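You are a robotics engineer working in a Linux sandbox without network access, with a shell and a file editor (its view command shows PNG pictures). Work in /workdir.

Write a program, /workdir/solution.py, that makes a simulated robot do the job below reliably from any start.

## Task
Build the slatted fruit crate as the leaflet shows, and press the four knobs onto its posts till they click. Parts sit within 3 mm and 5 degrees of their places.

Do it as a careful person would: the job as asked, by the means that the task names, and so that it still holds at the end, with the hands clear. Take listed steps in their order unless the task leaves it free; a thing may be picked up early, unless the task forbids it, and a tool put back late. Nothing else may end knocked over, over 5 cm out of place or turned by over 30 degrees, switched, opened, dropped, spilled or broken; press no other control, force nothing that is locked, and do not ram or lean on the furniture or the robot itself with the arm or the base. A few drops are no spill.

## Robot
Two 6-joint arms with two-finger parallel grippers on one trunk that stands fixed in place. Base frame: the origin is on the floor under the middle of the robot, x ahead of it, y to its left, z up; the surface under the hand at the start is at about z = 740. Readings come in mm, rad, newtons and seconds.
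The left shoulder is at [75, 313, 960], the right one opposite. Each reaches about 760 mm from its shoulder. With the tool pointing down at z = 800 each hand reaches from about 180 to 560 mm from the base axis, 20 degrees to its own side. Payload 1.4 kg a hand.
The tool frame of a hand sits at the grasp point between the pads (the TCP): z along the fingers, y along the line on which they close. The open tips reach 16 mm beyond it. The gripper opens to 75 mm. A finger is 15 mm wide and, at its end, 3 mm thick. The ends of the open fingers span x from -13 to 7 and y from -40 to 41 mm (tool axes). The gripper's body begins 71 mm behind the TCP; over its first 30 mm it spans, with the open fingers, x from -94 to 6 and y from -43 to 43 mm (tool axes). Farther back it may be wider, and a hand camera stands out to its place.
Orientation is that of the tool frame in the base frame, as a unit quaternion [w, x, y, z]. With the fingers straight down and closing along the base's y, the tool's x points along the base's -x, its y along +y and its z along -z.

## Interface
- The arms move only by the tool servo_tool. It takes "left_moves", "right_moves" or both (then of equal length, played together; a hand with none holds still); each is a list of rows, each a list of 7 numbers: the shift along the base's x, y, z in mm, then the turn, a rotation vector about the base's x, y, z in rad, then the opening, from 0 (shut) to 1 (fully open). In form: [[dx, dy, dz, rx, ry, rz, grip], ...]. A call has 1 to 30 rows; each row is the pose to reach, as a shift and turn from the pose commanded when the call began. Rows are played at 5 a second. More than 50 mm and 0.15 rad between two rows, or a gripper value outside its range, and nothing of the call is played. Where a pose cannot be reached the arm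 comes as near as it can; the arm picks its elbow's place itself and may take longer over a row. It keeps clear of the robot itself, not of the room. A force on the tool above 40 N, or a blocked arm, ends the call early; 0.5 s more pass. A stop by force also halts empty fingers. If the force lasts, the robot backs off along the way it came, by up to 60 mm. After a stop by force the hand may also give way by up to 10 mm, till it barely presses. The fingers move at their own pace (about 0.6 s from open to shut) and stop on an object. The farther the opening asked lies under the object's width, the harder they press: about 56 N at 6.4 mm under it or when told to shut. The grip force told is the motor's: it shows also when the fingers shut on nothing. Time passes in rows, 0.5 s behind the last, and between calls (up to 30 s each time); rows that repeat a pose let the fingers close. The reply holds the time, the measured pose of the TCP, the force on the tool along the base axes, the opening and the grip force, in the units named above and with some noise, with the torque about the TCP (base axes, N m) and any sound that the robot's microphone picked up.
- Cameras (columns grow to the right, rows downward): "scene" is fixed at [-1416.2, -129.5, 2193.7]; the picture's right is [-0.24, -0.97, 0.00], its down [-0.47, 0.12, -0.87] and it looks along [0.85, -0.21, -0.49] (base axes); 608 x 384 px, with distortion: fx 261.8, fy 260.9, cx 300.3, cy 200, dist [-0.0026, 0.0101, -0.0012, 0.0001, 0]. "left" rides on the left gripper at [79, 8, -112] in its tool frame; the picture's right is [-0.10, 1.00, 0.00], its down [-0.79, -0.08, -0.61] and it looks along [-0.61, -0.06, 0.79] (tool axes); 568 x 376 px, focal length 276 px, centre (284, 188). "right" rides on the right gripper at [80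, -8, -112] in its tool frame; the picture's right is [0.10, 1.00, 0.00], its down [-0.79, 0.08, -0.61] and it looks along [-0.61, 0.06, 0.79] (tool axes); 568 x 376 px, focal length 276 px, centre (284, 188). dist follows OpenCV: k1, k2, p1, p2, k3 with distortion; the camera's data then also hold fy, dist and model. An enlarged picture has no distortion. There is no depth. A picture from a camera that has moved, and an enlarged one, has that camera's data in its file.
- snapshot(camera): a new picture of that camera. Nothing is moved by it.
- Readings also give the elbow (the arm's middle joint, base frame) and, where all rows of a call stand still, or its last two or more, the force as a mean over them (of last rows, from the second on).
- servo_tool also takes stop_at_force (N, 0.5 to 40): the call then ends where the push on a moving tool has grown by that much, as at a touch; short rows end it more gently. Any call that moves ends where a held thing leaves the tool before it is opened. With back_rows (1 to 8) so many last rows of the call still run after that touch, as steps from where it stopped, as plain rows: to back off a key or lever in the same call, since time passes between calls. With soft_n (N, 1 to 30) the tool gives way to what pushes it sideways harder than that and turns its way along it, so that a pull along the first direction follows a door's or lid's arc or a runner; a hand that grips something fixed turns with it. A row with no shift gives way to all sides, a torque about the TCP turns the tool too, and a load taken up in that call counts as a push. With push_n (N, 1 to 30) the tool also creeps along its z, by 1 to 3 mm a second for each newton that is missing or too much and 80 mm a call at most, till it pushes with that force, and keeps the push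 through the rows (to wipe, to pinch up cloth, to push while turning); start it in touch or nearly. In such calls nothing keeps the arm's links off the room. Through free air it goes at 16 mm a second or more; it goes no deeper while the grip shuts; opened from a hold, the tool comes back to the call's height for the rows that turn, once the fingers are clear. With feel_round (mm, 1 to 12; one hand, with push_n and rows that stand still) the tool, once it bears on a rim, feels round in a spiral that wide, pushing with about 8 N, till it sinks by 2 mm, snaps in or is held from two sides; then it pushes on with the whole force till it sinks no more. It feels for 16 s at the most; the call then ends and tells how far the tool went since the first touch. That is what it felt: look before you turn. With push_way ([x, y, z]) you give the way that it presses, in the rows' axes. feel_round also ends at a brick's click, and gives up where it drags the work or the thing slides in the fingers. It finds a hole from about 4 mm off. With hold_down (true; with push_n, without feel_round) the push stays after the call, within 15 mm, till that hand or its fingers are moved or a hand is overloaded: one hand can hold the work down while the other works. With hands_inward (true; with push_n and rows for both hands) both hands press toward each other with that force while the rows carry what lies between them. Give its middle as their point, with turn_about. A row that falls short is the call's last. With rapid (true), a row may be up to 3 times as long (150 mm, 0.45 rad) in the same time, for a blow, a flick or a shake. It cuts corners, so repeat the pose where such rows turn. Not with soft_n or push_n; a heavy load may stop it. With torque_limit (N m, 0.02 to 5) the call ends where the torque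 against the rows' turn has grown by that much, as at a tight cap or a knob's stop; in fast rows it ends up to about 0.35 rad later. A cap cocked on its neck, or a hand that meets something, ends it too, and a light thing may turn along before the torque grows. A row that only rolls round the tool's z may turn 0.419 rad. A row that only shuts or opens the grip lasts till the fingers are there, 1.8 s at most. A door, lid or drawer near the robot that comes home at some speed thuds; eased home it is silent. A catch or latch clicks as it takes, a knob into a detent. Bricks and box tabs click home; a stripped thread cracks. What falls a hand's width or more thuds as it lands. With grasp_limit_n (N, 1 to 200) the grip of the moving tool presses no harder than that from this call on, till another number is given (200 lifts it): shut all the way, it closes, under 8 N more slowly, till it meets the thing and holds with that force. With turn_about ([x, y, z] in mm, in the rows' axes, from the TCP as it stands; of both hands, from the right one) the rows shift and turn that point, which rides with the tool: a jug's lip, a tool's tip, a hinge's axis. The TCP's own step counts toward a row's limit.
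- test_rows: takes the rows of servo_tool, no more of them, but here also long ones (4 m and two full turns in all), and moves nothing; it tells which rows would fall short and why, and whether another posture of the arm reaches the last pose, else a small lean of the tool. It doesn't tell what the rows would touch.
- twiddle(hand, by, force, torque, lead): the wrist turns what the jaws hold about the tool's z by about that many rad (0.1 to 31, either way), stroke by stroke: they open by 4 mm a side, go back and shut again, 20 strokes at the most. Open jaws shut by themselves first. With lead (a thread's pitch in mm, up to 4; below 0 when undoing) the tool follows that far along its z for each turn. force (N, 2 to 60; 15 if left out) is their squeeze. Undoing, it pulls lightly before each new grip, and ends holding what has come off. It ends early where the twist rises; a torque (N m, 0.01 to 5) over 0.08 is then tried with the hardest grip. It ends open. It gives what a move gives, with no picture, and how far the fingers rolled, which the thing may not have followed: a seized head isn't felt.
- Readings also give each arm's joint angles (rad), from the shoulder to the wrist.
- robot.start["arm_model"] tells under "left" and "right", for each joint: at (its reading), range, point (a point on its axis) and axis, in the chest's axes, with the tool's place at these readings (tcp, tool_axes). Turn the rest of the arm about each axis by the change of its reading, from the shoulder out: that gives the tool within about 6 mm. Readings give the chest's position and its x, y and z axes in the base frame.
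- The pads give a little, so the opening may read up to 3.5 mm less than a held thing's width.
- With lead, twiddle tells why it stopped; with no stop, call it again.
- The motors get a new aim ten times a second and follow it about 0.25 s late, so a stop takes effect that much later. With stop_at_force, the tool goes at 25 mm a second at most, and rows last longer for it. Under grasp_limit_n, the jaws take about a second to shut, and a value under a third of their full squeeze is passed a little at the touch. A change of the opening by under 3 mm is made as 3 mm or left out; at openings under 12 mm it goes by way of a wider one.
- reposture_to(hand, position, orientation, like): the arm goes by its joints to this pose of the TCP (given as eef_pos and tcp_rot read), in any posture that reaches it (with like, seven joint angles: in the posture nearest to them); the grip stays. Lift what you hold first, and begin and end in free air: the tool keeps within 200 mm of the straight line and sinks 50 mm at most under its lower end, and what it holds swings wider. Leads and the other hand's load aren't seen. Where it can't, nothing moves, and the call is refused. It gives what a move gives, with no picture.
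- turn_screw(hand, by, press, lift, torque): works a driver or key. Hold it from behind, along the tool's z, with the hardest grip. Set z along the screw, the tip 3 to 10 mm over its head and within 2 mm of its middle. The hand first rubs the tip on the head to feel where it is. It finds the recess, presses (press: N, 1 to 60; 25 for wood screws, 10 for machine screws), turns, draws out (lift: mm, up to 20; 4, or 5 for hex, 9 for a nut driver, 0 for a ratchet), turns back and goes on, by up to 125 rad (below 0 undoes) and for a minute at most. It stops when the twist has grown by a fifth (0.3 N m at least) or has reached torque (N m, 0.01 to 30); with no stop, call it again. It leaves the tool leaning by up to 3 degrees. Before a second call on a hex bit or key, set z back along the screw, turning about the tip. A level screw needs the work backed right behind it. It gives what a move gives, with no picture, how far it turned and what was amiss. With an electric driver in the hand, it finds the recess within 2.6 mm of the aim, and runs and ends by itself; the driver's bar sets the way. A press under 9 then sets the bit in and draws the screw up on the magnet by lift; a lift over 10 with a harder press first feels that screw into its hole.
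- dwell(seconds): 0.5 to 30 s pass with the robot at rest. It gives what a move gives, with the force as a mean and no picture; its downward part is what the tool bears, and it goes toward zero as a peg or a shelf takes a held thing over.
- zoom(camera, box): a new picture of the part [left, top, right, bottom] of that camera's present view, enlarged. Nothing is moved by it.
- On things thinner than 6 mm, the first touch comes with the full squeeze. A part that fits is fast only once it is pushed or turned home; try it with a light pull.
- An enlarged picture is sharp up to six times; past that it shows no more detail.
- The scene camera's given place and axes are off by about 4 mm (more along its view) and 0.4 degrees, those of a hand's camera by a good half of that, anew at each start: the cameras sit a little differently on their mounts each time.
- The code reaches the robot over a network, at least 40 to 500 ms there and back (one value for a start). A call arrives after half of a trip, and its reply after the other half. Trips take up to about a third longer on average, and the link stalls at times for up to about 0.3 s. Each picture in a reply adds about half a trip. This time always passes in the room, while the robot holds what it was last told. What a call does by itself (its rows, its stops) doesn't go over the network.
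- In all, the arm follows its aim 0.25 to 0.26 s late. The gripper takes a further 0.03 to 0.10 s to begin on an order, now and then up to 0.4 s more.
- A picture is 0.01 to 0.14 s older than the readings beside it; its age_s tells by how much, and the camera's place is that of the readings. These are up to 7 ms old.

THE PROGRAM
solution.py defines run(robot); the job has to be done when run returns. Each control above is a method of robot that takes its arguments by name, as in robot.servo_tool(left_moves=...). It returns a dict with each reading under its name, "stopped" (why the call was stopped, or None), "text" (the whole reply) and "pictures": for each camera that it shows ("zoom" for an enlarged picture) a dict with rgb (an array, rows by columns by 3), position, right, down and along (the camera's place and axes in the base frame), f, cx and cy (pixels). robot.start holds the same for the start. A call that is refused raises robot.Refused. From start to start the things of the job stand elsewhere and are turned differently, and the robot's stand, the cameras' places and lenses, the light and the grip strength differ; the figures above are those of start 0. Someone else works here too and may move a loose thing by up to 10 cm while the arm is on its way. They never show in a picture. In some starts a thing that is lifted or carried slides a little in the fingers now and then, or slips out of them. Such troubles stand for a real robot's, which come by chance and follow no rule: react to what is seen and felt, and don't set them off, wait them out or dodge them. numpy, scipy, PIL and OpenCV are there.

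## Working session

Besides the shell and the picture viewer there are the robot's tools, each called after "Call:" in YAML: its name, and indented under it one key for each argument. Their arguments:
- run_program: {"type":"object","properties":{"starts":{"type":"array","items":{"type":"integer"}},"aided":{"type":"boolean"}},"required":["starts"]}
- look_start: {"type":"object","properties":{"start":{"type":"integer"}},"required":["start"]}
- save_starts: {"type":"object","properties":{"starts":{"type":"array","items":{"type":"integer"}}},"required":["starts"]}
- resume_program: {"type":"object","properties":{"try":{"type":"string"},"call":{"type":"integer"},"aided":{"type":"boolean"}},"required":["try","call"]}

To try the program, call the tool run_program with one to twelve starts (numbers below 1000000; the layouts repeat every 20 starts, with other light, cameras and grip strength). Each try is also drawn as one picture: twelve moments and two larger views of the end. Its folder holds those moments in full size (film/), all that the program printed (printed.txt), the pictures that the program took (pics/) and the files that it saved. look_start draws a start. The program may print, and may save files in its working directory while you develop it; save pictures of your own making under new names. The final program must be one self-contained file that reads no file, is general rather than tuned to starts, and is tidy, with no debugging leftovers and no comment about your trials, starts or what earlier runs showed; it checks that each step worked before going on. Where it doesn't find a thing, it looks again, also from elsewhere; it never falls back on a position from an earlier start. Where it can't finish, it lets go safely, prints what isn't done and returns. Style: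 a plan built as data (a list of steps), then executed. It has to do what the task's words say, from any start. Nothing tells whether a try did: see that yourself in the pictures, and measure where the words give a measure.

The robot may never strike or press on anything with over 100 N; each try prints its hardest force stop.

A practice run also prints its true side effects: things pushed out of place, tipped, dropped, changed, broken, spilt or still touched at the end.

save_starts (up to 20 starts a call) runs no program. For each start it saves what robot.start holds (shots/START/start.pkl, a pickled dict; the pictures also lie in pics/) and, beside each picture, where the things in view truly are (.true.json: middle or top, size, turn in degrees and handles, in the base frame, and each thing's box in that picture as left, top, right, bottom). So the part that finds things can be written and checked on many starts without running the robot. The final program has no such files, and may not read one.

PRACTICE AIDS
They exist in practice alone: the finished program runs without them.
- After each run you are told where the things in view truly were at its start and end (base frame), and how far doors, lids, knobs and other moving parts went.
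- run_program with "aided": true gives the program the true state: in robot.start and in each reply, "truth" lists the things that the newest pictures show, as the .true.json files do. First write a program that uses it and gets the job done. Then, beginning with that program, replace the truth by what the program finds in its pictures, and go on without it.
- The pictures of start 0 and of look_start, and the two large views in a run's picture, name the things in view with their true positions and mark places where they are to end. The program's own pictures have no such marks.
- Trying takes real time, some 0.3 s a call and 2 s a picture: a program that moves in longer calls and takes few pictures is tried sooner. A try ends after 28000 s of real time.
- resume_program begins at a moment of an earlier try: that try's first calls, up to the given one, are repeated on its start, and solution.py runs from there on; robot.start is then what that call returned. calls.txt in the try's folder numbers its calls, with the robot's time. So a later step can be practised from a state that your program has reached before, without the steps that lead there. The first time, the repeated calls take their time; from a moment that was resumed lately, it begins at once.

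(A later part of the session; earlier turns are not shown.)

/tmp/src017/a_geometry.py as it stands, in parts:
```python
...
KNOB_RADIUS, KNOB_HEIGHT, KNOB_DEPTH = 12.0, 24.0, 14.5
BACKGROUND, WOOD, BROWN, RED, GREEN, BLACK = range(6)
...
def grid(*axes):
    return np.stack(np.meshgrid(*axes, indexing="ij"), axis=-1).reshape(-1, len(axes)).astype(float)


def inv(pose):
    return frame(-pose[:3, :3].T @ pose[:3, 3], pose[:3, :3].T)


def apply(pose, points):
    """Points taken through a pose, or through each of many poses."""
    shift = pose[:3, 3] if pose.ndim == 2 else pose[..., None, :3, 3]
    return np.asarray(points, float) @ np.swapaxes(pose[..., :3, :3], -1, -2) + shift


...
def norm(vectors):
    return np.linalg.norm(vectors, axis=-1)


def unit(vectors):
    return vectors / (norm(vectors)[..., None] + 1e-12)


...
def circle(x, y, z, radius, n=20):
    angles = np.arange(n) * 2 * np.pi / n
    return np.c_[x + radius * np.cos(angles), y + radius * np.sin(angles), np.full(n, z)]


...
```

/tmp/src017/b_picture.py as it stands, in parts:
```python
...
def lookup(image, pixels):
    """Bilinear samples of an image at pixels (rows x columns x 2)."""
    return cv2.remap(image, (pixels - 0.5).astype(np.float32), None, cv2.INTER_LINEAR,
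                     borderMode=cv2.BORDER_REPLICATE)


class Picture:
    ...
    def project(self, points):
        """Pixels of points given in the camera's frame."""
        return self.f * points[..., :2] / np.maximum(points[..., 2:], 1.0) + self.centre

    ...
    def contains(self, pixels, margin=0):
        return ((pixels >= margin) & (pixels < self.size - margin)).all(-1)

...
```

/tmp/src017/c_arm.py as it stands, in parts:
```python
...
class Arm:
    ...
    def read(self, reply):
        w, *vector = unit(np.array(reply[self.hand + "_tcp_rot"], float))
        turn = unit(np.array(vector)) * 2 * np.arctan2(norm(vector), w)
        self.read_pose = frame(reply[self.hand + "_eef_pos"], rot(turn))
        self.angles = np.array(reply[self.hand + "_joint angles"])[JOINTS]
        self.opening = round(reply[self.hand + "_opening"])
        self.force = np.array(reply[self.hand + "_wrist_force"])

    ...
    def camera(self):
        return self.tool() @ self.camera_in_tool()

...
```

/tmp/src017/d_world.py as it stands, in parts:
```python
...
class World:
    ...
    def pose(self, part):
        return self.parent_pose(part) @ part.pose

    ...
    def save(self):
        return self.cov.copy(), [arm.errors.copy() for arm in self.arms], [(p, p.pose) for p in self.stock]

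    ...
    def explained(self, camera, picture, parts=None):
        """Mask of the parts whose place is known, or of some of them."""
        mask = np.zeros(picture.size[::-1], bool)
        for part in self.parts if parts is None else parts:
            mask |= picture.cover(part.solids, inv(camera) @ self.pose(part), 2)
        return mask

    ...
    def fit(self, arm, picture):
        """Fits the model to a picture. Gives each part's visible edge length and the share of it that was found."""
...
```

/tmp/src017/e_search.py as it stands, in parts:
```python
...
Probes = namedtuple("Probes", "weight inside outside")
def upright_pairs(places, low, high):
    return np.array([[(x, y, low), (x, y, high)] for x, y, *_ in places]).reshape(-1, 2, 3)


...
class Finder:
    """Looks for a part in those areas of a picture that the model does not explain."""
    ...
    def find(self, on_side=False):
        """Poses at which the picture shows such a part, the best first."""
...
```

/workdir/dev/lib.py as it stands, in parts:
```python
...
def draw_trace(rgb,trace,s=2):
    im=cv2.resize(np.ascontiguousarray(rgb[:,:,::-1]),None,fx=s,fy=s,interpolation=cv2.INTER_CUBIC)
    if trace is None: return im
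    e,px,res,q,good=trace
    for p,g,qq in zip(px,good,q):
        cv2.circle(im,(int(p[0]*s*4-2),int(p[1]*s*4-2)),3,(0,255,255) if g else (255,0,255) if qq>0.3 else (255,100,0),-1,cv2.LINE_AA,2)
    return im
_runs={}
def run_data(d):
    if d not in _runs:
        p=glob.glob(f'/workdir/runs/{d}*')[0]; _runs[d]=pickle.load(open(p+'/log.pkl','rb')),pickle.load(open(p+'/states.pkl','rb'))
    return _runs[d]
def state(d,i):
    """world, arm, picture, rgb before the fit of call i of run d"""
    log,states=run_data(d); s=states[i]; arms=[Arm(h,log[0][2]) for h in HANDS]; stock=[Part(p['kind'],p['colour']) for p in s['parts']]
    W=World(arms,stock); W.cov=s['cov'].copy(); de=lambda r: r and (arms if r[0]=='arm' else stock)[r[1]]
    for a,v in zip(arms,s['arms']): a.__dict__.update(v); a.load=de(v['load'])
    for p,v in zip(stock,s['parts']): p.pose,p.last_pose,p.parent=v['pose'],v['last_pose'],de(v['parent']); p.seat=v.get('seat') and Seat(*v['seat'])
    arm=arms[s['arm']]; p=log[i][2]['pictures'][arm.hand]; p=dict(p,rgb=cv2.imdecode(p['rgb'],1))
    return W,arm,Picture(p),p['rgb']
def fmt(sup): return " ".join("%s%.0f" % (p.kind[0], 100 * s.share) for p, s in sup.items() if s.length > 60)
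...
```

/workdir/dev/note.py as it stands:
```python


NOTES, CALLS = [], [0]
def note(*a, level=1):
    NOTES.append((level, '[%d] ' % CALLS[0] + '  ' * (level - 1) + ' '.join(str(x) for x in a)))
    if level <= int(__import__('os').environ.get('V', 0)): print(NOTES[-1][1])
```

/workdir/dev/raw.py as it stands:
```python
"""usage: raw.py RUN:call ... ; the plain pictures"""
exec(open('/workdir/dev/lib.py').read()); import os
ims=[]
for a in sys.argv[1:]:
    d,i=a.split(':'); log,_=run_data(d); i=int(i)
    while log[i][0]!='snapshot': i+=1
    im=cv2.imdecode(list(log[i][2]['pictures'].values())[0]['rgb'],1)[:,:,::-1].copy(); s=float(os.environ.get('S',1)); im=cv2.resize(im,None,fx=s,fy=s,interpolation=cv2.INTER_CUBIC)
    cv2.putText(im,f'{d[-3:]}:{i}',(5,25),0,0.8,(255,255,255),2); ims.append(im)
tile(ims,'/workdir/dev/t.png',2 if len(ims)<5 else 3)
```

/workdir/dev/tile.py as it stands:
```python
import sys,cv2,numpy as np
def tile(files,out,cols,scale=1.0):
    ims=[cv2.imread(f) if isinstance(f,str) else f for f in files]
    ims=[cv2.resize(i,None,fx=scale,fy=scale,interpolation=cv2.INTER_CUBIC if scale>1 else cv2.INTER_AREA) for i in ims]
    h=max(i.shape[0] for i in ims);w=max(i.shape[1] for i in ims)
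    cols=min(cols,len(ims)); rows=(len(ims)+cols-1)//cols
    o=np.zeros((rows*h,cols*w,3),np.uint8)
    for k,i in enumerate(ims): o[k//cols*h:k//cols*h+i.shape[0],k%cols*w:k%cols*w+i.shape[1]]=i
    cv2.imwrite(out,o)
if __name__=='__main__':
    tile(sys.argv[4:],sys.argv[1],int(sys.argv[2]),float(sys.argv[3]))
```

```bash
cd /workdir && cat dev/recorder.py dev/resume.py dev/dry3.py dev/dry.py; cp -r src /tmp/src017
```

```text
class Recorder:
    """DEV: logs all calls for replay."""
    def __init__(self, robot):
        self.robot, self.start, self.Refused, self.log = robot, robot.start, robot.Refused, []
        self.log.append(('start', {}, robot.start))
    def __getattr__(self, name):
        def call(**kw):
            r = getattr(self.robot, name)(**kw)
            CALLS[0] += 1
            k = dict(r)
            k['pictures'] = {n: dict(p, rgb=cv2.imencode('.png', p['rgb'])[1]) for n, p in r.get('pictures', {}).items()}
            self.log.append((name, kw, k))
            return r
        return call
    def save(self):
        import pickle
        pickle.dump(self.log, open('log.pkl', 'wb'))
        open('notes.txt', 'w').write('\n'.join(l for _, l in NOTES) + '\n')


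np.set_printoptions(precision=2, suppress=True, linewidth=200)
real_run = run
def run(robot):
    import time
    robot = Recorder(robot); t = time.process_time()
    try:
        real_run(robot)
    finally:
        print('calls', CALLS[0], 'cpu %.0f' % (time.process_time() - t), 'sim %.0f' % robot.log[-1][2].get('time_s', 0))
        robot.save()


STATES = {}
def _ref(W, t): return None if t is None else ('arm', W.arms.index(t)) if t in W.arms else ('part', W.stock.index(t))
def _spy(W, arm, picture, *a, _fit=World.fit, **k):
    if CALLS[0] not in STATES:
        STATES[CALLS[0]] = dict(arm=W.arms.index(arm), cov=W.cov.copy(),
          arms=[dict(errors=x.errors.copy(), angles=x.angles, read_pose=x.read_pose, opening=x.opening, grip=x.grip, load=_ref(W, x.load)) for x in W.arms],
          parts=[dict(kind=p.kind, colour=p.colour, pose=p.pose, last_pose=p.last_pose, seat=p.seat and tuple(p.seat), parent=_ref(W, p.parent)) for p in W.stock])
    return _fit(W, arm, picture, *a, **k)
World.fit = _spy
def _table(self, *a, _init=Table.__init__):
    _init(self, *a); cv2.imwrite('table.png', self.top * 255)
Table.__init__ = _table
def _save(self, _save=Recorder.save):
    import pickle
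    _save(self); pickle.dump(STATES, open('states.pkl', 'wb'))
Recorder.save = _save
def resumed(robot, run, call):
    """a Builder in the state before the snapshot `call` of that run; resume_program with call - 1"""
    import pickle, glob, os
    d = glob.glob('/workdir/runs/%s*' % run)[0]
    log, s = pickle.load(open(d + '/log.pkl', 'rb')), pickle.load(open(d + '/states.pkl', 'rb'))[call]
    robot.start = log[0][2]; robot.log[0] = log[0]
    b = Builder(robot, PLAN); W = b.world; W.cov = s['cov'].copy()
    de = lambda r: r and (W.arms if r[0] == 'arm' else W.stock)[r[1]]
    for a, v in zip(W.arms, s['arms']):
        a.__dict__.update(v); a.load = de(v['load']); a.grip = v.get('grip', 0 if a.load else a.opening / 75)
    for p, v in zip(W.stock, s['parts']): p.pose, p.last_pose, p.parent = v['pose'], v['last_pose'], de(v['parent']); p.seat = v.get('seat') and Seat(*v['seat'])
    tb = Table.__new__(Table)
    if os.path.exists(d + '/table.png'): tb.top = cv2.imread(d + '/table.png', 0) // 255
    else: tb.top = np.zeros(Table.SHAPE, np.uint8); tb.paint(tb.top, [np.array(rectangle(300, 900, -630, 550, 0))], 1)
    b.planner = Planner(W, tb); arm = W.arms[s['arm']]; b.out = {arm}
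    return b, arm
"""dry run with slats that fall at random (on their side, against or onto neighbours)"""
src=open('/workdir/dev/dry.py').read(); exec(src[:src.index("if __name__")])
ATTEMPTS=12
Base=Dry
class Dry(Base):
    pushes=0
    def look(self,arm):
        super().look(arm)
        for p in self.world.stock:
            if p.pose is None: self.world.put(p,None,p.last_pose,resting(1,.01))
    def push(self,*a): self.pushes+=1; print('   push',a[1]); super().push(*a)
    def fit_on(self,arm,seat):
        if not hasattr(self,'rng'): self.rng=np.random.default_rng(int(abs(self.crate.pose[0,3])*10)+SEED)
        rng=self.rng; part=arm.load
        if rng.random()<0.4:
            pose=self.world.pose(part); side=part.kind!='knob' and rng.random()<0.4; size=part.size[[0,2,1]] if side else part.size
            arm.load=None; arm.opening=0; self.world.forget(part)
            f=Finder.__new__(Finder); f.world=self.world; f.part=part; f.ground=f.relief()
            for _ in range(300):
                pl=np.array([[*pose[:2,3],yaw_of(pose)]])+rng.normal(size=3)*(15,12,0.12)*(1+_/100); q=f.settled(pl,size)[0]; q=q@ON_SIDE if side else q
                gap=min(s.clearance(apply(inv(self.world.pose(o))@q,part.cloud)).min() for o in self.world.parts for s in o.solids)
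                if -(1.5 if q[2,3]>754 else 0)<gap<5+_/20: break
            self.world.put(part,None,q,resting(1,.01)); print('  ',self.s,'drop',part,'side'*side,q[:3,3].round(0),'gap %.0f'%gap); self.last=draw(self)
            raise Failure('dropped')
        super().fit_on(arm,seat)
    def carry_out(self,step):
        import io,contextlib
        o=io.StringIO()
        with contextlib.redirect_stdout(o): ok=super().carry_out(step)
        t=[l for l in o.getvalue().splitlines() if not l.endswith(': dropped')]
        if not ok: self.last=draw(self)
        if any('drop' not in l for l in t) or os.environ.get('ALL'): print('\n'.join(t))
        return ok
import os; SEED=int(os.environ.get('SEED',0))
def one(s): Dry.s=s; return dry(s)
if __name__=='__main__':
    from multiprocessing import Pool
    ims=[i for i in Pool(2).map(one,[int(a) for a in sys.argv[1:]] or range(20),1) if i is not None]
    tile(ims,'/workdir/dev/t.png',4)
"""kinematic dry run of the planning on the saved layouts; look() is a no-op and the arms are perfect"""
exec(open('/workdir/dev/lib.py').read()); exec(open('/workdir/dev/note.py').read())
from scipy.spatial.transform import Rotation as Rot
EDGE=json.load(open('/workdir/dev/edges.json'))
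class Dry(Builder):
    def follow(self,arm,poses,**o):
        q,m=arm.solve(np.array(poses)); self.rows+=len(poses); CALLS[0]+=1
        if m.min()<0.0: note('   UNREACHABLE row',m.min().round(2),poses[m.argmin()][:3,3].round(0),sys._getframe(1).f_code.co_name,level=0)
        arm.read_pose=poses[-1]; arm.angles=q[-1]; arm.opening=arm.opening if arm.grip==0 else round(arm.grip*75); return {'stopped':None,'text':'click'}
    def set_opening(self,arm,o):
        arm.grip=o/75; arm.opening=o if o else self.w
    def close_on(self,arm,part,hold,width,rise): self.w=round(width); super().close_on(arm,part,hold,width,rise)
    def servo(self,arm,steps): self.clicked=True; return {'stopped':None,'text':'snap'}
    def look(self,arm): self.support={p:Support(100,1) for p in self.world.stock}; self.looks+=1
    def move(self,*a): self.moves+=1; super().move(*a); self.snap()
    def pull(self,*a): self.pulls+=1; super().pull(*a); self.snap()
    def snap(self):
        if len(self.unfilled(self.seats))==16: self.last=draw(self)
    def survey(self,step): pass
def draw(b):
    tb=b.planner.table; im=cv2.cvtColor(tb.top*200+40,cv2.COLOR_GRAY2BGR)
    for p in b.world.on(None): tb.paint(im,[outline(p,p.pose)],{WOOD:(60,140,200),BROWN:(20,50,110),RED:(0,0,255),GREEN:(0,160,0)}[p.colour])
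    return im[::-1,::-1][30:-15,20:-15].copy()
def layout(s):
    T=truth_parts(s); rng=np.random.default_rng(s); front,left,right=EDGE[str(s%20)]
    while sum(t[0]=='knob' for t in T)<4:
        q=flat(rng.uniform(front+40,620),rng.uniform(-100,left-60),752,0)
        def gap(t):
            p=Part(*t[:2]); return norm(np.maximum(np.abs(apply(inv(t[2]),q[:3,3]))[:2]-p.size[:2]/2,0))
        if min(map(gap,T))>38 and norm(q[:2,3]-(60,300))<620: T.append(('knob',BROWN,q))
    return T,(front,left,right)
ATTEMPTS=1
def dry(s):
    class RB: start=pickle.load(open(f'/workdir/shots/{s%20}/start.pkl','rb'))
    b=Dry(RB(),PLAN); b.rows=b.looks=b.moves=b.pulls=0; W=b.world; T,(front,left,right)=layout(s); CALLS[0]=0
    for k,c,pose in T:
        p=next(p for p in W.stock if p.pose is None and (p.kind,p.colour)==(k,c)); W.put(p,None,pose,resting(1,.01))
    if any(p.pose is None for p in W.stock): print(s,'incomplete truth'); return
    tb=Table.__new__(Table); tb.top=np.zeros(Table.SHAPE,np.uint8); tb.paint(tb.top,[np.array(rectangle(front,front+650,right,left,0))],1)
    b.planner=Planner(W,tb); first=b.last=draw(b); t=time.time(); ok=True
    for step in PLAN[2:]:
        if step.name.startswith('first'): m0=b.moves
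        if not b.carry_out(step): ok=False; break
    if not ok:
        P=b.planner; seat=b.unfilled(b.seats)[0]; print('  seat',(b.crate.pose@seat.pose)[:3,3],len(P.uses(seat)))
        for p in P.loose(seat):
            o=[o for a in b.arms for o in P.reachable_grasps(p,p.pose,a,CARRYING_HOLDS[p.kind])]; sp=P.spots(p,P.uses(seat))
            print('  ',p,p.pose[:3,3],np.degrees(yaw_of(p.pose)).round(),'reachable',len(o),'clear',len(list(P.clear_grasps(o))),'spots',np.isfinite(sp[1]).sum(), 'best margin',max(margin_over(a,alike_poses(a,p.kind,p.pose)[:,None]@np.array([h.taking for h in CARRYING_HOLDS[p.kind]]),(0,35)).max() for a in b.arms).round(2))
    print(s,'OK' if ok else 'FAILED','moves',b.moves,'pulls',b.pulls,'crate',b.crate.pose[:2,3].round(0),np.degrees(wrap(yaw_of(b.crate.pose),np.pi)).round(0),'looks',b.looks,'calls',CALLS[0],'rows',b.rows,'%.0fs'%(time.time()-t),flush=True)
    cv2.putText(first,str(s),(5,20),0,.6,(0,255,255)); return np.vstack([first,b.last])
if __name__=='__main__':
    from multiprocessing import Pool
    ims=[i for i in Pool(2).map(dry,[int(a) for a in sys.argv[1:]] or range(20),1) if i is not None]
    tile(ims,'/workdir/dev/t.png',4)
```

```bash
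cd /workdir && export OMP_NUM_THREADS=1 OPENBLAS_NUM_THREADS=1; sed -i "s/environ.get('V', 0)/environ.get('V', -1)/" dev/note.py; awk -F'[][]' '$2>=365 && $2<=450' runs/017_start310/notes.txt | cut -c1-190 | head -80
```

```text
[365] lost at [348. 336. 826.]
[365] FAIL first two short slats: the short plain slat slipped out of the fingers
[369] amiss {knob: array([98.85,  0.27])}
[369]   found short plain slat [360. 344. 749.] -81.0 
[369]   look l [0.6 0.4 0.2] c98 l99 s100 s76 s100 s100 s73 k100 s100
[371]   found knob [462. 279. 752.] -41.0 
[371]   look l [-0.  -1.7  0.1] c96 l91 s100 s100 s96 s97 s68 k100 k100 k84
[371] take left short plain slat [362. 344. 749.] hold [-30.   0.  12.] 0.3
[373] amiss {knob: array([98.22,  0.3 ])}
[373] gone {knob: array([98.15,  0.39])}
[373]   look l [-0.1 -1.4  1.3] c90 s100 s100 s99 s80 s69 k100
[375]   look l [-0.3  0.5  1.6] s100 s100 s100 s100 s92 k100
[377]   look l [-0.4  1.   1.5] s100 s100 s99 s91 k100
[377]   at short plain slat [-1.  -1.3 -0.4] [0.1 0.3 0.1]
[380]   look l [-0.9  0.5  1.4] s89 s100 s99 s91 k100
[384]   look l [-0.6 -0.2 -2.7] c77 l100 l99 l63 s90 s81 s62 s98
[386]   look l [-0.5 -0.3 -0.9] c79 l100 l99 l60 s90 s84 s61 s97
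[386]   line up [-1.1 -0.   3.7 -1.4 -0.   3.5]
[388] amiss {long plain slat: array([632.5 ,   0.43])}
[388] gone {long plain slat: array([632.56,   0.43])}
[388]   found long plain slat [ 559. -375.  749.] 179.0 
[388] gone {long plain slat: array([632.46,   0.43])}
[388]   found knob [ 442. -370.  752.] 26.0 
[388] gone {knob: array([111.13,   0.4 ])}
[388]   look l [ 0.5  0.5 -0.1] c77 l100 l99 s89 s92 s60 s97
[388]   line up [-0.5  0.4  3.9 -0.9  0.4  4. ]
[390]   found long plain slat [ 558. -375.  749.] 179.0 
[390] gone {long plain slat: array([631.62,   0.35])}
[390]   found knob [ 448. -369.  752.] 75.0 
[390] gone {knob: array([111.53,   0.34])}
[390]   look l [ 0.5 -0.2 -2.7] c82 l100 l97 s89 s88 s60 s98
[390] entered [ -0.4  -0.2 -14.6  -0.5  -0.2 -13.9] [ 5.7 -7.4  0.2] None
[392]   release 6 above the seat [-1.   0.1 -0.1]
[395]   found long plain slat [ 560. -376.  749.] 180.0 
[395] gone {long plain slat: array([633.4 ,   0.55])}
[395]   found knob [ 448. -372.  752.] 153.0 
[395] gone {knob: array([110.03,   0.4 ])}
[395]   look l [ 1.   0.4 -1.9] c82 l85 l100 l99 s98 s96 s64 s96
[395] seated short plain slat [ 0.  -0.3  1.6] [-0.6 -0.1  0.1] [237.09   0.98]
[398]   found long plain slat [ 560. -377.  749.] -180.0 
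[398]   look r [-1.4  0.6  1.7] c92 l89 l98 l99 s96 s89 l89
[400]   look r [ 0.9 -0.1  3.6] l100 l98 l98 l99
[402]   look r [-0.9 -0.1  0.6] c95 l74 l100 l92 l98 s84 s92 s94
[404] amiss {long green slat: array([558.3 ,   0.23])}
[404] gone {long green slat: array([558.9 ,   0.23])}
[404]   found long green slat [ 330. -365.  749.] 91.0 
[404] gone {long green slat: array([558.77,   0.23])}
[404]   look r [-0.7  1.8  2.1] l89 l93 l98
[406]   found long green slat [ 332. -371.  749.] 90.0 
[406]   look r [ 0.1 -0.2  0.9] l88 l86 l91 l99
[408]   look r [-0.2 -0.1  1.5] l99 l100 l100 l98 l100
[410]   look r [0.7 0.2 1.7] l79 l96 l80 l92 l100
[412]   look r [-0.3  0.8 -1.2] c92 l58 l99 l98 l100 s98 s84 s92 s98 k100
[414]   look r [-1.5  0.6 -0.5] c86 l98 l97 s97 s97 s92 k100 k100 k99
[416]   look r [-1.   1.7  0.4] c87 s98 s92 s100
[418]   look r [-2.8  0.6 -0.6] c80 l91 s100 s89 s92 s66 s82 s93 k100 k100
[420]   look r [-1.8  1.6 -1.9] c78 s90 s97 s93 s99
[423]   look l [-0.2 -0.1 -2.2] c90 l80 l89 s84 s100
[425]   look l [-0.3 -0.6 -1. ] c94 l5 l94 l95 s99 s94 s97 s96
[427]   look l [-0.4 -2.2 -0.9] c95 s94 s99 s71
[429] amiss {long green slat: array([491.15,   0.25]), long red slat: array([487.42,   0.  ])}
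[429] gone {long green slat: array([491.44,   0.25]), long red slat: array([481.41,   0.  ])}
[429]   found knob [463. 278. 752.] -157.0 
[429] gone {knob: array([97.53,  0.69])}
[429]   look l [ 0.3 -0.2 -1.2] c82 l55 l68 l81 s89 s100 s93 s69 s90 k100 k100
[431]   look l [-0.1 -1.2  0.5] c98 l88 s100 s93 s99 s100 s82 k100
[433]   found knob [464. 278. 752.] 170.0 
[433]   look l [ 0.  -1.7  0.7] c94 l97 s98 s100 s99 s99 s68 k100 k100 k84
[435]   look l [ 0.8 -0.7 -1.9] c78 l76 l80 l96 l100 s91 s100 s33 s99 k100 k99
[437]   look l [ 0.  -1.7 -0.1] c97 l76 s98 s97 s94 s100 k100
[439]   look l [ 0.3 -1.5  2.5] c90 l85 s91 s87 s99 s93 k100 k100
[441]   look l [ 0.3 -0.9  0.5] l88 s82 s98 s100 k100 k82 k100 k100
[443] amiss {knob: array([100.32,   0.44])}
[443]   look l [-0.2 -0.5  1.3] l98 s92 s94 s41 s90 k100 k56 k100 k100
[445]   look l [ 0.4 -0.1  2.2] l83 s99 s98 k100
[445] FAIL two long plain slats: not found: long green slat, long red slat
[449]   found short plain slat [558. 515. 749.] 23.0 
[449]   found short plain slat [601. 396. 749.] 20.0 
[449]   found knob [434. 470. 752.] 1.0 
[449]   found knob [340. 487. 752.] 29.0 
```

```bash
cd /workdir && export OMP_NUM_THREADS=1 OPENBLAS_NUM_THREADS=1; cat > dev/fitshow.py <<'EOF'
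"""usage: fitshow.py RUN:call ... ; the fit (without forgetting) drawn on the pictures"""
exec(open('/workdir/dev/lib.py').read()); exec(open('/workdir/dev/note.py').read()); import os
def one(a):
    d,i=a.split(':'); i=int(i); W,arm,pic,rgb=state(d,i); W.trace=None; sup=W.fit(arm,pic); print(a,fmt(sup))
    im=draw_trace(rgb,W.trace,float(os.environ.get('S',1.25))); cv2.putText(im,a[-7:],(5,25),0,0.8,(255,255,255),2); return im
from multiprocessing import Pool
ims=Pool(2).map(one,sys.argv[1:],1)
tile(ims,'/workdir/dev/t.png',2 if len(ims)<7 else 3)
EOF
python3 dev/fitshow.py 017_start310:386 017_start310:388 017_start310:404 017_start310:429
```

```text
017_start310:386 c79 l100 l99 l60 s90 s84 s61 s97
017_start310:404 l23 l90 l93 l98
017_start310:388 c77 l100 l99 l43 s90 s92 s60 s97
017_start310:429 c81 l25 l56 l0 l68 l81 s90 s100 s94 s70 s86 k100 k100
```

View /workdir/dev/t.png

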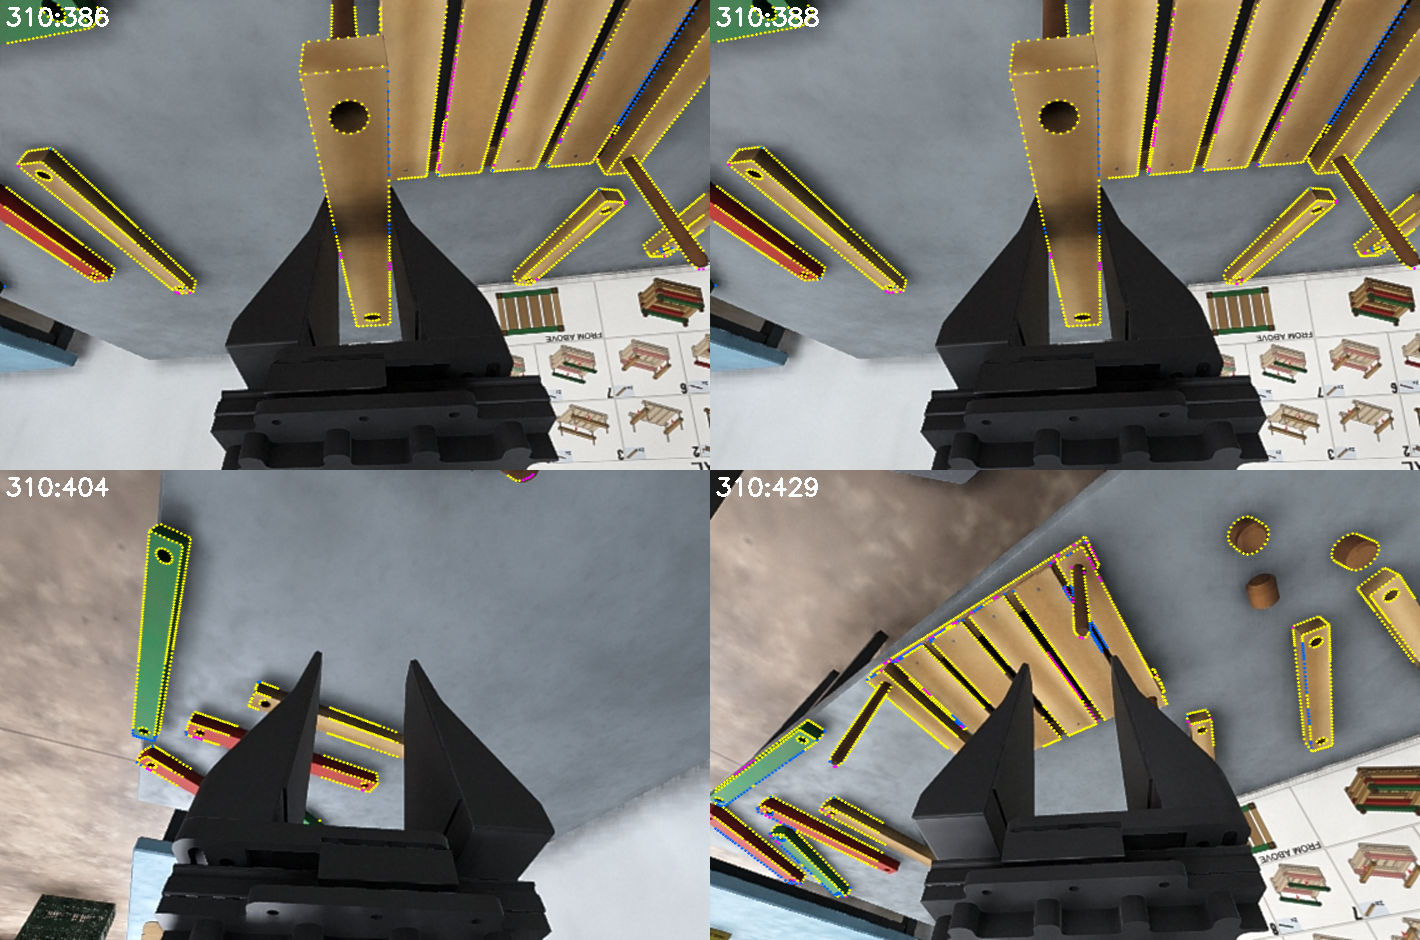

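```bash
cd /workdir && export OMP_NUM_THREADS=1 OPENBLAS_NUM_THREADS=1; awk -F'[][]' '$2>=78 && $2<=96' runs/017_start315/notes.txt | cut -c1-150; python3 dev/fitshow.py 017_start305:173 017_start305:187 017_start315:83 017_start315:87
```

```text
[78]   look r [-0.9  0.8 -0.1] c95 s100 s99 s92 s94 s97 k100 k100
[78] seated short plain slat [ 0.  -0.1  0.8] [-0.2  0.2 -0.2] [216.81   0.99]
[78] take left short plain slat [553. 153. 749.] hold [-20.   0.  12.] 0.45
[81]   look l [ 0.3  2.  -0.1] s100 s100 s91 s81
[83] amiss {short plain slat: array([252.89,   0.01])}
[83]   look l [-0.3  1.8  0. ] s95 s100 s100 s81
[83] FAIL first two short slats: the short plain slat is no longer where it was
[85] take left short plain slat [546. 175. 749.] hold [-20.   0.  12.] 0.45
[87]   look l [-0.6  1.1 -0.2] s100 s100 s91 s0
[89]   look l [-0.3  1.2 -0. ] s98 s100 s100 s2
[91]   look l [-0.2 -0.3 -0. ] s97 s100 s100 s4
[93]   look l [ 0.4 -0.8  2.7] s96 s99 s91 s1
[93]   at short plain slat [  0.3   0.  -14.9] [-0.9 -0.3  0.3]
[94] stopped: stopped in row 3 (left hand): the force on the tool passed its limit at 41 N (the readings are from after the stop); the commanded pose 
[94] FAIL first two short slats: the arm does not get to the short plain slat
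[96] take left short plain slat [535. 226. 749.] hold [-20.   0.  12.] 0.45
017_start305:173 c85 l37 s98 s100 s99 s100 k100
017_start315:87 s100 s100 s91 s0
017_start305:187 s75 s100 s69 s100 k38 k100
017_start315:83 s95 s100 s100 s1
```

View /workdir/dev/t.png

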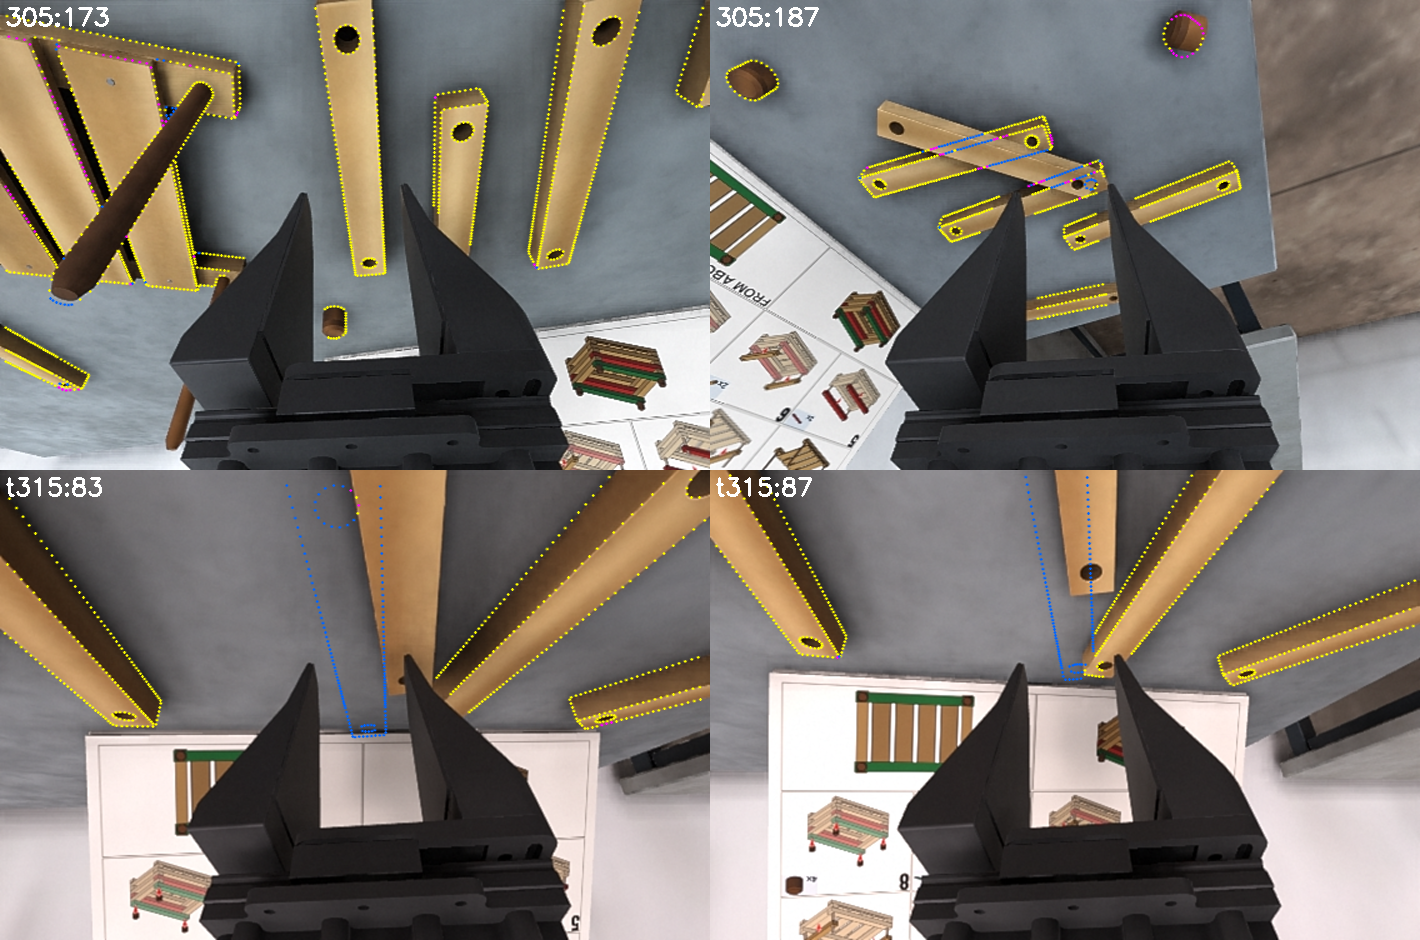

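```bash
cd /workdir && export OMP_NUM_THREADS=1 OPENBLAS_NUM_THREADS=1; for s in 301 305 307 310 315 316 318 319; do echo == $s; grep -n "INJECT drop knob\|knob slipped\|FAIL four" runs/017_start$s/notes.txt | cut -d: -f2- | cut -c1-90 | awk '{printf "%s; ", $0}' | sed 's/FAIL four knobs: //g; s/the knob slipped out of the fingers/slip/g; s/INJECT drop knob/D/g'; echo; done
```

```text
== 301
[72] D [363.  79. 816.]; [73] FAIL bring the floor within reach: slip; 
== 305
[99] D [455.  17. 834.]; [100] FAIL bring the floor within reach: slip; 
== 307
[742] D [ 386. -235.  881.]; [792] D [638. 355. 796.]; [793] slip; [844] not found: knob; [896] not found: knob; [948] not found: knob; [1000] not found: knob; [1052] not found: knob; [1104] not found: knob; [1156] not found: knob; [1208] not found: knob; [1260] not found: knob; [1314] not found: knob; [1368] not found: knob; [1422] not found: knob; [1474] not found: knob; 
== 310
[90] D [496.  56. 811.]; [91] FAIL bring the floor within reach: slip; [891] D [435. 301. 829.]; [892] slip; [945] the knob would not go onto the posts; [995] the knob would not go onto the posts; [1045] the knob would not go onto the posts; [1102] the knob would not go onto the posts; [1154] the knob would not go onto the posts; [1210] the knob would not go onto the posts; [1231] D [511. 234. 824.]; [1232] slip; [1282] the knob would not go onto the posts; [1338] the knob would not go onto the posts; [1355] the fingers did not get the knob; [1425] the knob would not go onto the posts; [1485] the knob would not go onto the posts; [1541] the knob would not go onto the posts; 
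== 315
[519] D [429. -13. 842.]; [520] slip; [542] D [ 519. -277.  886.]; [590] the knob would not go onto the posts; [636] the knob would not go onto the posts; [684] the knob would not go onto the posts; [730] the knob would not go onto the posts; [779] the knob would not go onto the posts; [825] the knob would not go onto the posts; [873] the knob would not go onto the posts; [892] D [ 314. -351.  848.]; [893] slip; [978] the knob would not go onto the posts; [1024] the knob would not go onto the posts; [1076] the knob would not go onto the posts; [1095] D [ 298. -386.  845.]; [1096] slip; [1141] the knob would not go onto the posts; 
== 316
[646] D [324.  54. 820.]; [647] slip; [661] D [299. -21. 837.]; [662] slip; [716] not found: knob; [770] not found: knob; [824] not found: knob; [839] the knob is no longer where it was; [893] not found: knob; [948] not found: knob; [1003] not found: knob; [1057] not found: knob; [1111] not found: knob; [1164] not found: knob; [1218] not found: knob; [1272] not found: knob; 
== 318
[488] D [301.  48. 869.]; [489] slip; [533] D [306. -34. 800.]; [534] slip; [594] there is no free way for the arm; [596] there is no free way for the arm; [656] the knob would not go onto the posts; [706] the knob would not go onto the posts; [752] the knob would not go onto the posts; [798] the knob would not go onto the posts; [846] the knob would not go onto the posts; [900] the knob would not go onto the posts; [919] D [280. -46. 882.]; [920] slip; 
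== 319
[687] D [ 301. -258.  806.]; [688] slip; [740] not found: knob; [793] not found: knob; [846] not found: knob; [897] not found: knob; [950] not found: knob; [1001] not found: knob; [1054] not found: knob; [1105] not found: knob; [1158] not found: knob; [1209] not found: knob; [1262] not found: knob; [1313] not found: knob; [1366] not found: knob; 
```

```bash
cd /workdir && ls runs/017_start316 runs/017_start316/film | head -40; export OMP_NUM_THREADS=1 OPENBLAS_NUM_THREADS=1; S=0.9 python3 dev/raw.py 017_start307:797 017_start316:666 017_start316:672 017_start310:896 017_start315:524 017_start318:538
```

```text
runs/017_start316:
calls.txt
film
film.png
log.pkl
notes.txt
pics
printed.txt
solution.py
states.pkl
table.png

runs/017_start316/film:
00_0s.png
01_59s.png
02_126s.png
03_198s.png
04_312s.png
05_481s.png
06_737s.png
07_911s.png
08_1122s.png
09_1385s.png
10_1797s.png
11_2155s.png
```

View /workdir/dev/t.png

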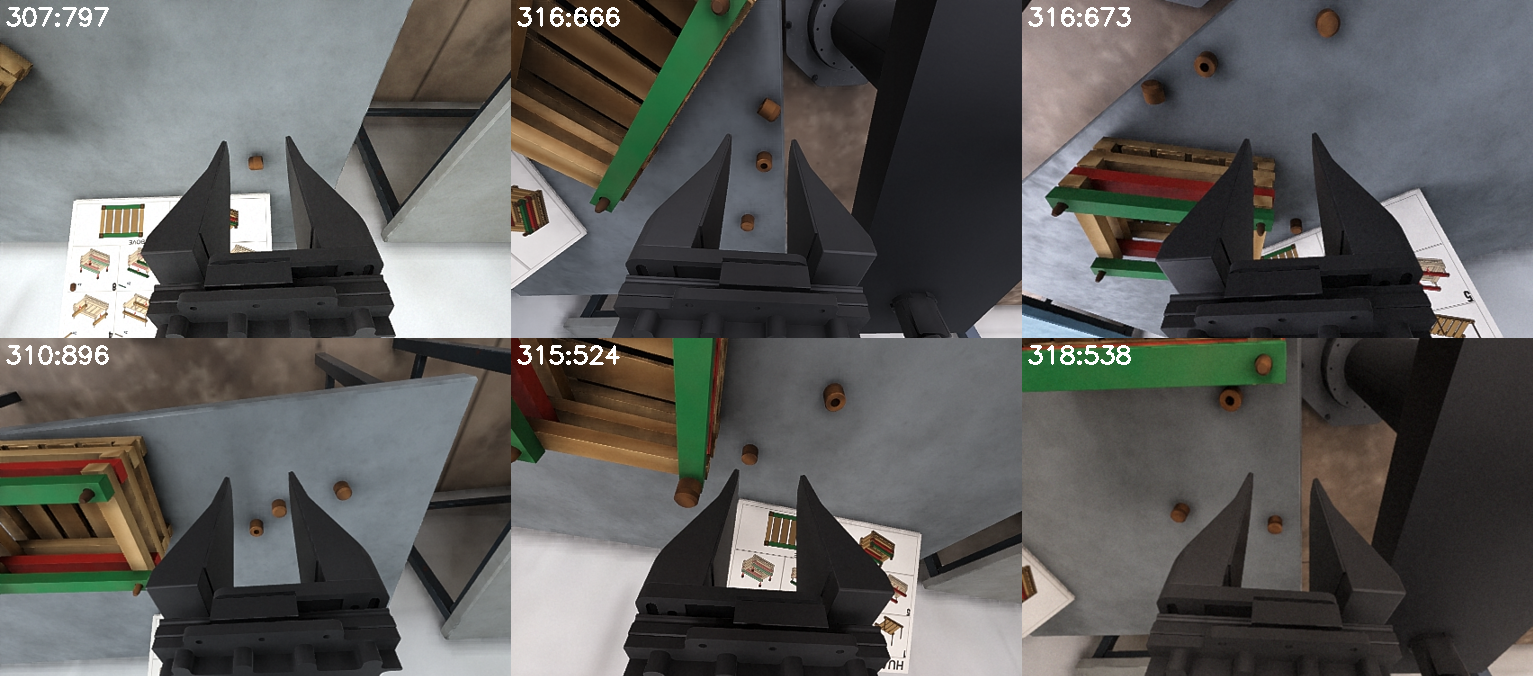

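```bash
cd /workdir && export OMP_NUM_THREADS=1 OPENBLAS_NUM_THREADS=1; cat > dev/knobset.py <<'EOF'
"""collects fitted states of pictures that show loose knobs -> dev/knobset.pkl (run, call, saved world)"""
exec(open('/workdir/dev/lib.py').read()); exec(open('/workdir/dev/note.py').read()); import os,re
def one(d):
    log,states=run_data(d); out=[]; notes=open(glob.glob(f'/workdir/runs/{d}*')[0]+'/notes.txt').read()
    drops=[int(m) for m in re.findall(r'\[(\d+)\] INJECT drop knob',notes)]
    if '305' in d: drops.append(175)
    rng=np.random.default_rng(0); calls=sorted(states)
    near=[i for i in calls if any(0<i-k<34 for k in drops[:3])]
    rest=[i for i in calls if i not in near]; rng.shuffle(rest); n=0
    for i in near+rest:
        if i not in near and n>=22: break
        W,arm,pic,rgb=state(d,i); cam=arm.camera()
        ks=[p.pose if p.pose is not None else p.last_pose for p in W.stock if p.kind=='knob' and p.parent is None and (p.pose is not None or p.last_pose is not None)]
        at=[apply(inv(cam),k[:3,3]) for k in ks]
        if i not in near and not any(a[2]>30 and norm(a)<330 and pic.contains(pic.project(a),10) for a in at): continue
        W.fit(arm,pic); n+=i not in near; out.append((d,i,W.save()[0],[a.errors for a in W.arms],[p.pose for p in W.stock]))
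    _runs.clear(); return out
from multiprocessing import Pool
ds=[os.path.basename(p) for p in sorted(glob.glob('/workdir/runs/01[57]_*')) if os.path.exists(p+'/states.pkl')]
res=sum(Pool(2).map(one,ds,1),[]); pickle.dump([(d,i,e,p) for d,i,c,e,p in res],open('/workdir/dev/knobset.pkl','wb')); print(len(res))
EOF
time python3 dev/knobset.py
```

```text
590
real	4m5.248s
user	7m42.187s
sys	0m9.046s
```

```bash
cd /workdir && export OMP_NUM_THREADS=1 OPENBLAS_NUM_THREADS=1; cat > dev/k4.py <<'EOF'
exec(open('/workdir/dev/lib.py').read()); exec(open('/workdir/dev/note.py').read()); import os
def fitted(d,i,e,ps):
    W,arm,pic,rgb=state(d,i)
    for a,v in zip(W.arms,e): a.errors=v
    for p,v in zip(W.stock,ps): p.pose=v
    return W,arm,pic,rgb
SET=pickle.load(open('/workdir/dev/knobset.pkl','rb'))
if __name__=='__main__':
    ims=[]
    for d,i,px in [('017_start307',797,(284,180)),('017_start316',666,(286,121)),('017_start316',666,(281,180)),('017_start316',673,(146,102)),('017_start316',673,(204,72)),('017_start316',673,(340,25)),('017_start310',896,(284,210)),('017_start310',896,(309,189)),('017_start315',524,(359,66)),('017_start305',187,(380,26)),('017_start318',538,(175,194)),('017_start318',538,(231,69))]:
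        W,arm,pic,rgb=state(d,i); x,y=px; s=np.s_[max(0,y-22):max(0,y-22)+44,x-22:x+22]
        rows=[rgb[s][:,:,::-1],np.dstack([pic.maps[BROWN][s]*255]*3),np.dstack([np.clip(pic.shades[s][...,2]*100+220,0,255)]*3)]
        ims.append(cv2.resize(np.vstack(rows).astype(np.uint8),None,fx=2.8,fy=2.8,interpolation=cv2.INTER_NEAREST))
    cv2.imwrite('/workdir/dev/t.png',np.hstack(ims))
EOF
python3 dev/k4.py
```

```text
(no output)
```

View /workdir/dev/t.png

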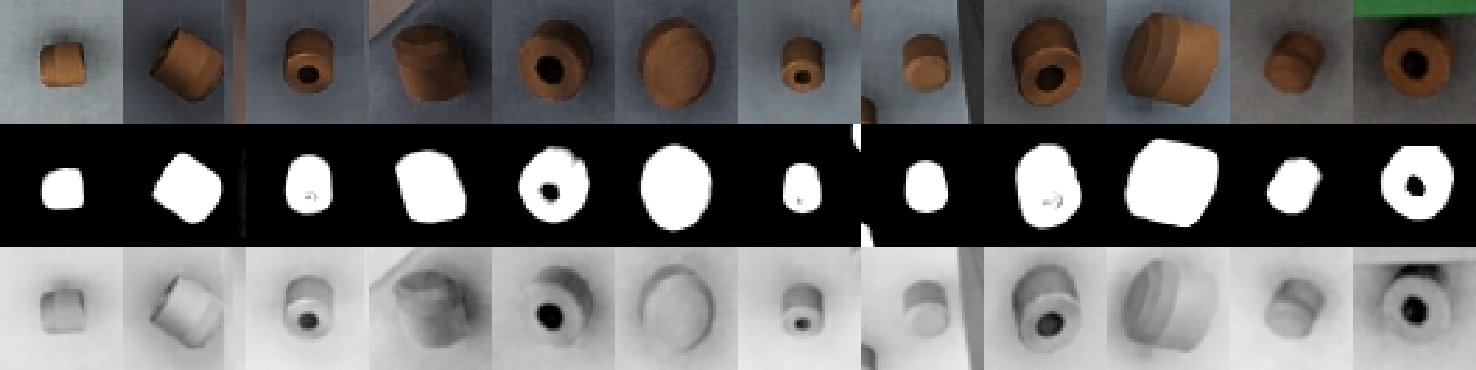

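```bash
cd /workdir && export OMP_NUM_THREADS=1 OPENBLAS_NUM_THREADS=1; cat > dev/k5.py <<'EOF'
"""patches of knobs -> dev/patches.pkl"""
exec(open('/workdir/dev/k4.py').read().split("if __name__")[0])
def knob_probes():
    half = KNOB_HEIGHT / 2
    return [Probes(1, upright_pairs(circle(0, 0, 0, 7, 8), -4, 4), upright_pairs(circle(0, 0, 0, 20, 12), -half, half))]
def one(item):
    d,i,e,ps=item; W,arm,pic,rgb=fitted(*item); cam=arm.camera(); out=[]
    knobs=[p for p in W.stock if p.kind=='knob']; poses=[(p.pose,'known') for p in knobs if p.pose is not None and p.parent is None]
    miss=[p for p in knobs if p.pose is None and p.last_pose is not None]
    if miss: poses+=[(q,'found') for q in Finder(W,arm,pic,miss[0]).find()]
    blind=W.blind(arm,pic)[0]
    for q,how in poses:
        at=apply(inv(cam),q[:3,3])
        if at[2]<30 or norm(at)>520 or not pic.contains(pic.project(at),3): continue
        others=[p for p in W.parts if norm((W.pose(p)-q)[:3,3])>12]
        valid=~(blind|W.explained(cam,pic,others)); valid[[0,-1]]=valid[:,[0,-1]]=False
        sight=unit(q[:3,3]-cam[:3,3]); u=unit(np.cross(sight,cam[:3,1])); v=np.cross(sight,u)
        st=(np.arange(44)-21.5)*1.1; pts=q[:3,3]+grid(st,st)@np.array([v,u])
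        px=pic.project(apply(inv(cam),pts)).reshape(44,44,2)
        out.append(dict(run=d,call=i,how=how,pos=q[:3,3],eye=cam[:3,3],pts=pts,dist=norm(at),valid=lookup(valid.astype(np.float32),px),shades=lookup(pic.shades,px),wood=lookup(pic.maps[BROWN],px),rgb=lookup(pic.rgb,px)))
    if item is SET[-1] or True:
        for k in list(_runs):
            if k!=d: del _runs[k]
    return out
from multiprocessing import Pool
res=sum(Pool(2).map(one,SET,20),[]); pickle.dump(res,open('/workdir/dev/patches.pkl','wb')); print(len(res))
EOF
time python3 dev/k5.py
cat > dev/k6.py <<'EOF'
exec(open('/workdir/dev/lib.py').read()); import os
P=pickle.load(open('/workdir/dev/patches.pkl','rb')); P=[p for p in P if p['valid'][10:34,10:34].mean()>0.85]
groups=[]
for p in P:
    g=next((g for g in groups if g[0]['run']==p['run'] and norm(g[0]['pos']-p['pos'])<9),None)
    if g is None: groups.append([p])
    else: g.append(p)
if __name__=='__main__':
    ims=[]
    for k,g in enumerate(groups):
        if not g[0]['run'].startswith('017'): continue
        p=min(g,key=lambda p:p['dist']); im=cv2.resize(np.clip(p['rgb'][:,:,::-1]*1.4,0,255).astype(np.uint8),None,fx=2,fy=2); cv2.putText(im,f'{k}',(1,12),0,0.45,(0,255,255),1); cv2.putText(im,f'{len(g)}',(1,85),0,0.4,(255,255,255),1); ims.append(im)
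    tile(ims,'/workdir/dev/t.png',14); print(len(groups),len(ims))
EOF
python3 dev/k6.py
```

```text
1087
163 102
real	0m51.340s
user	1m35.447s
sys	0m2.973s
```

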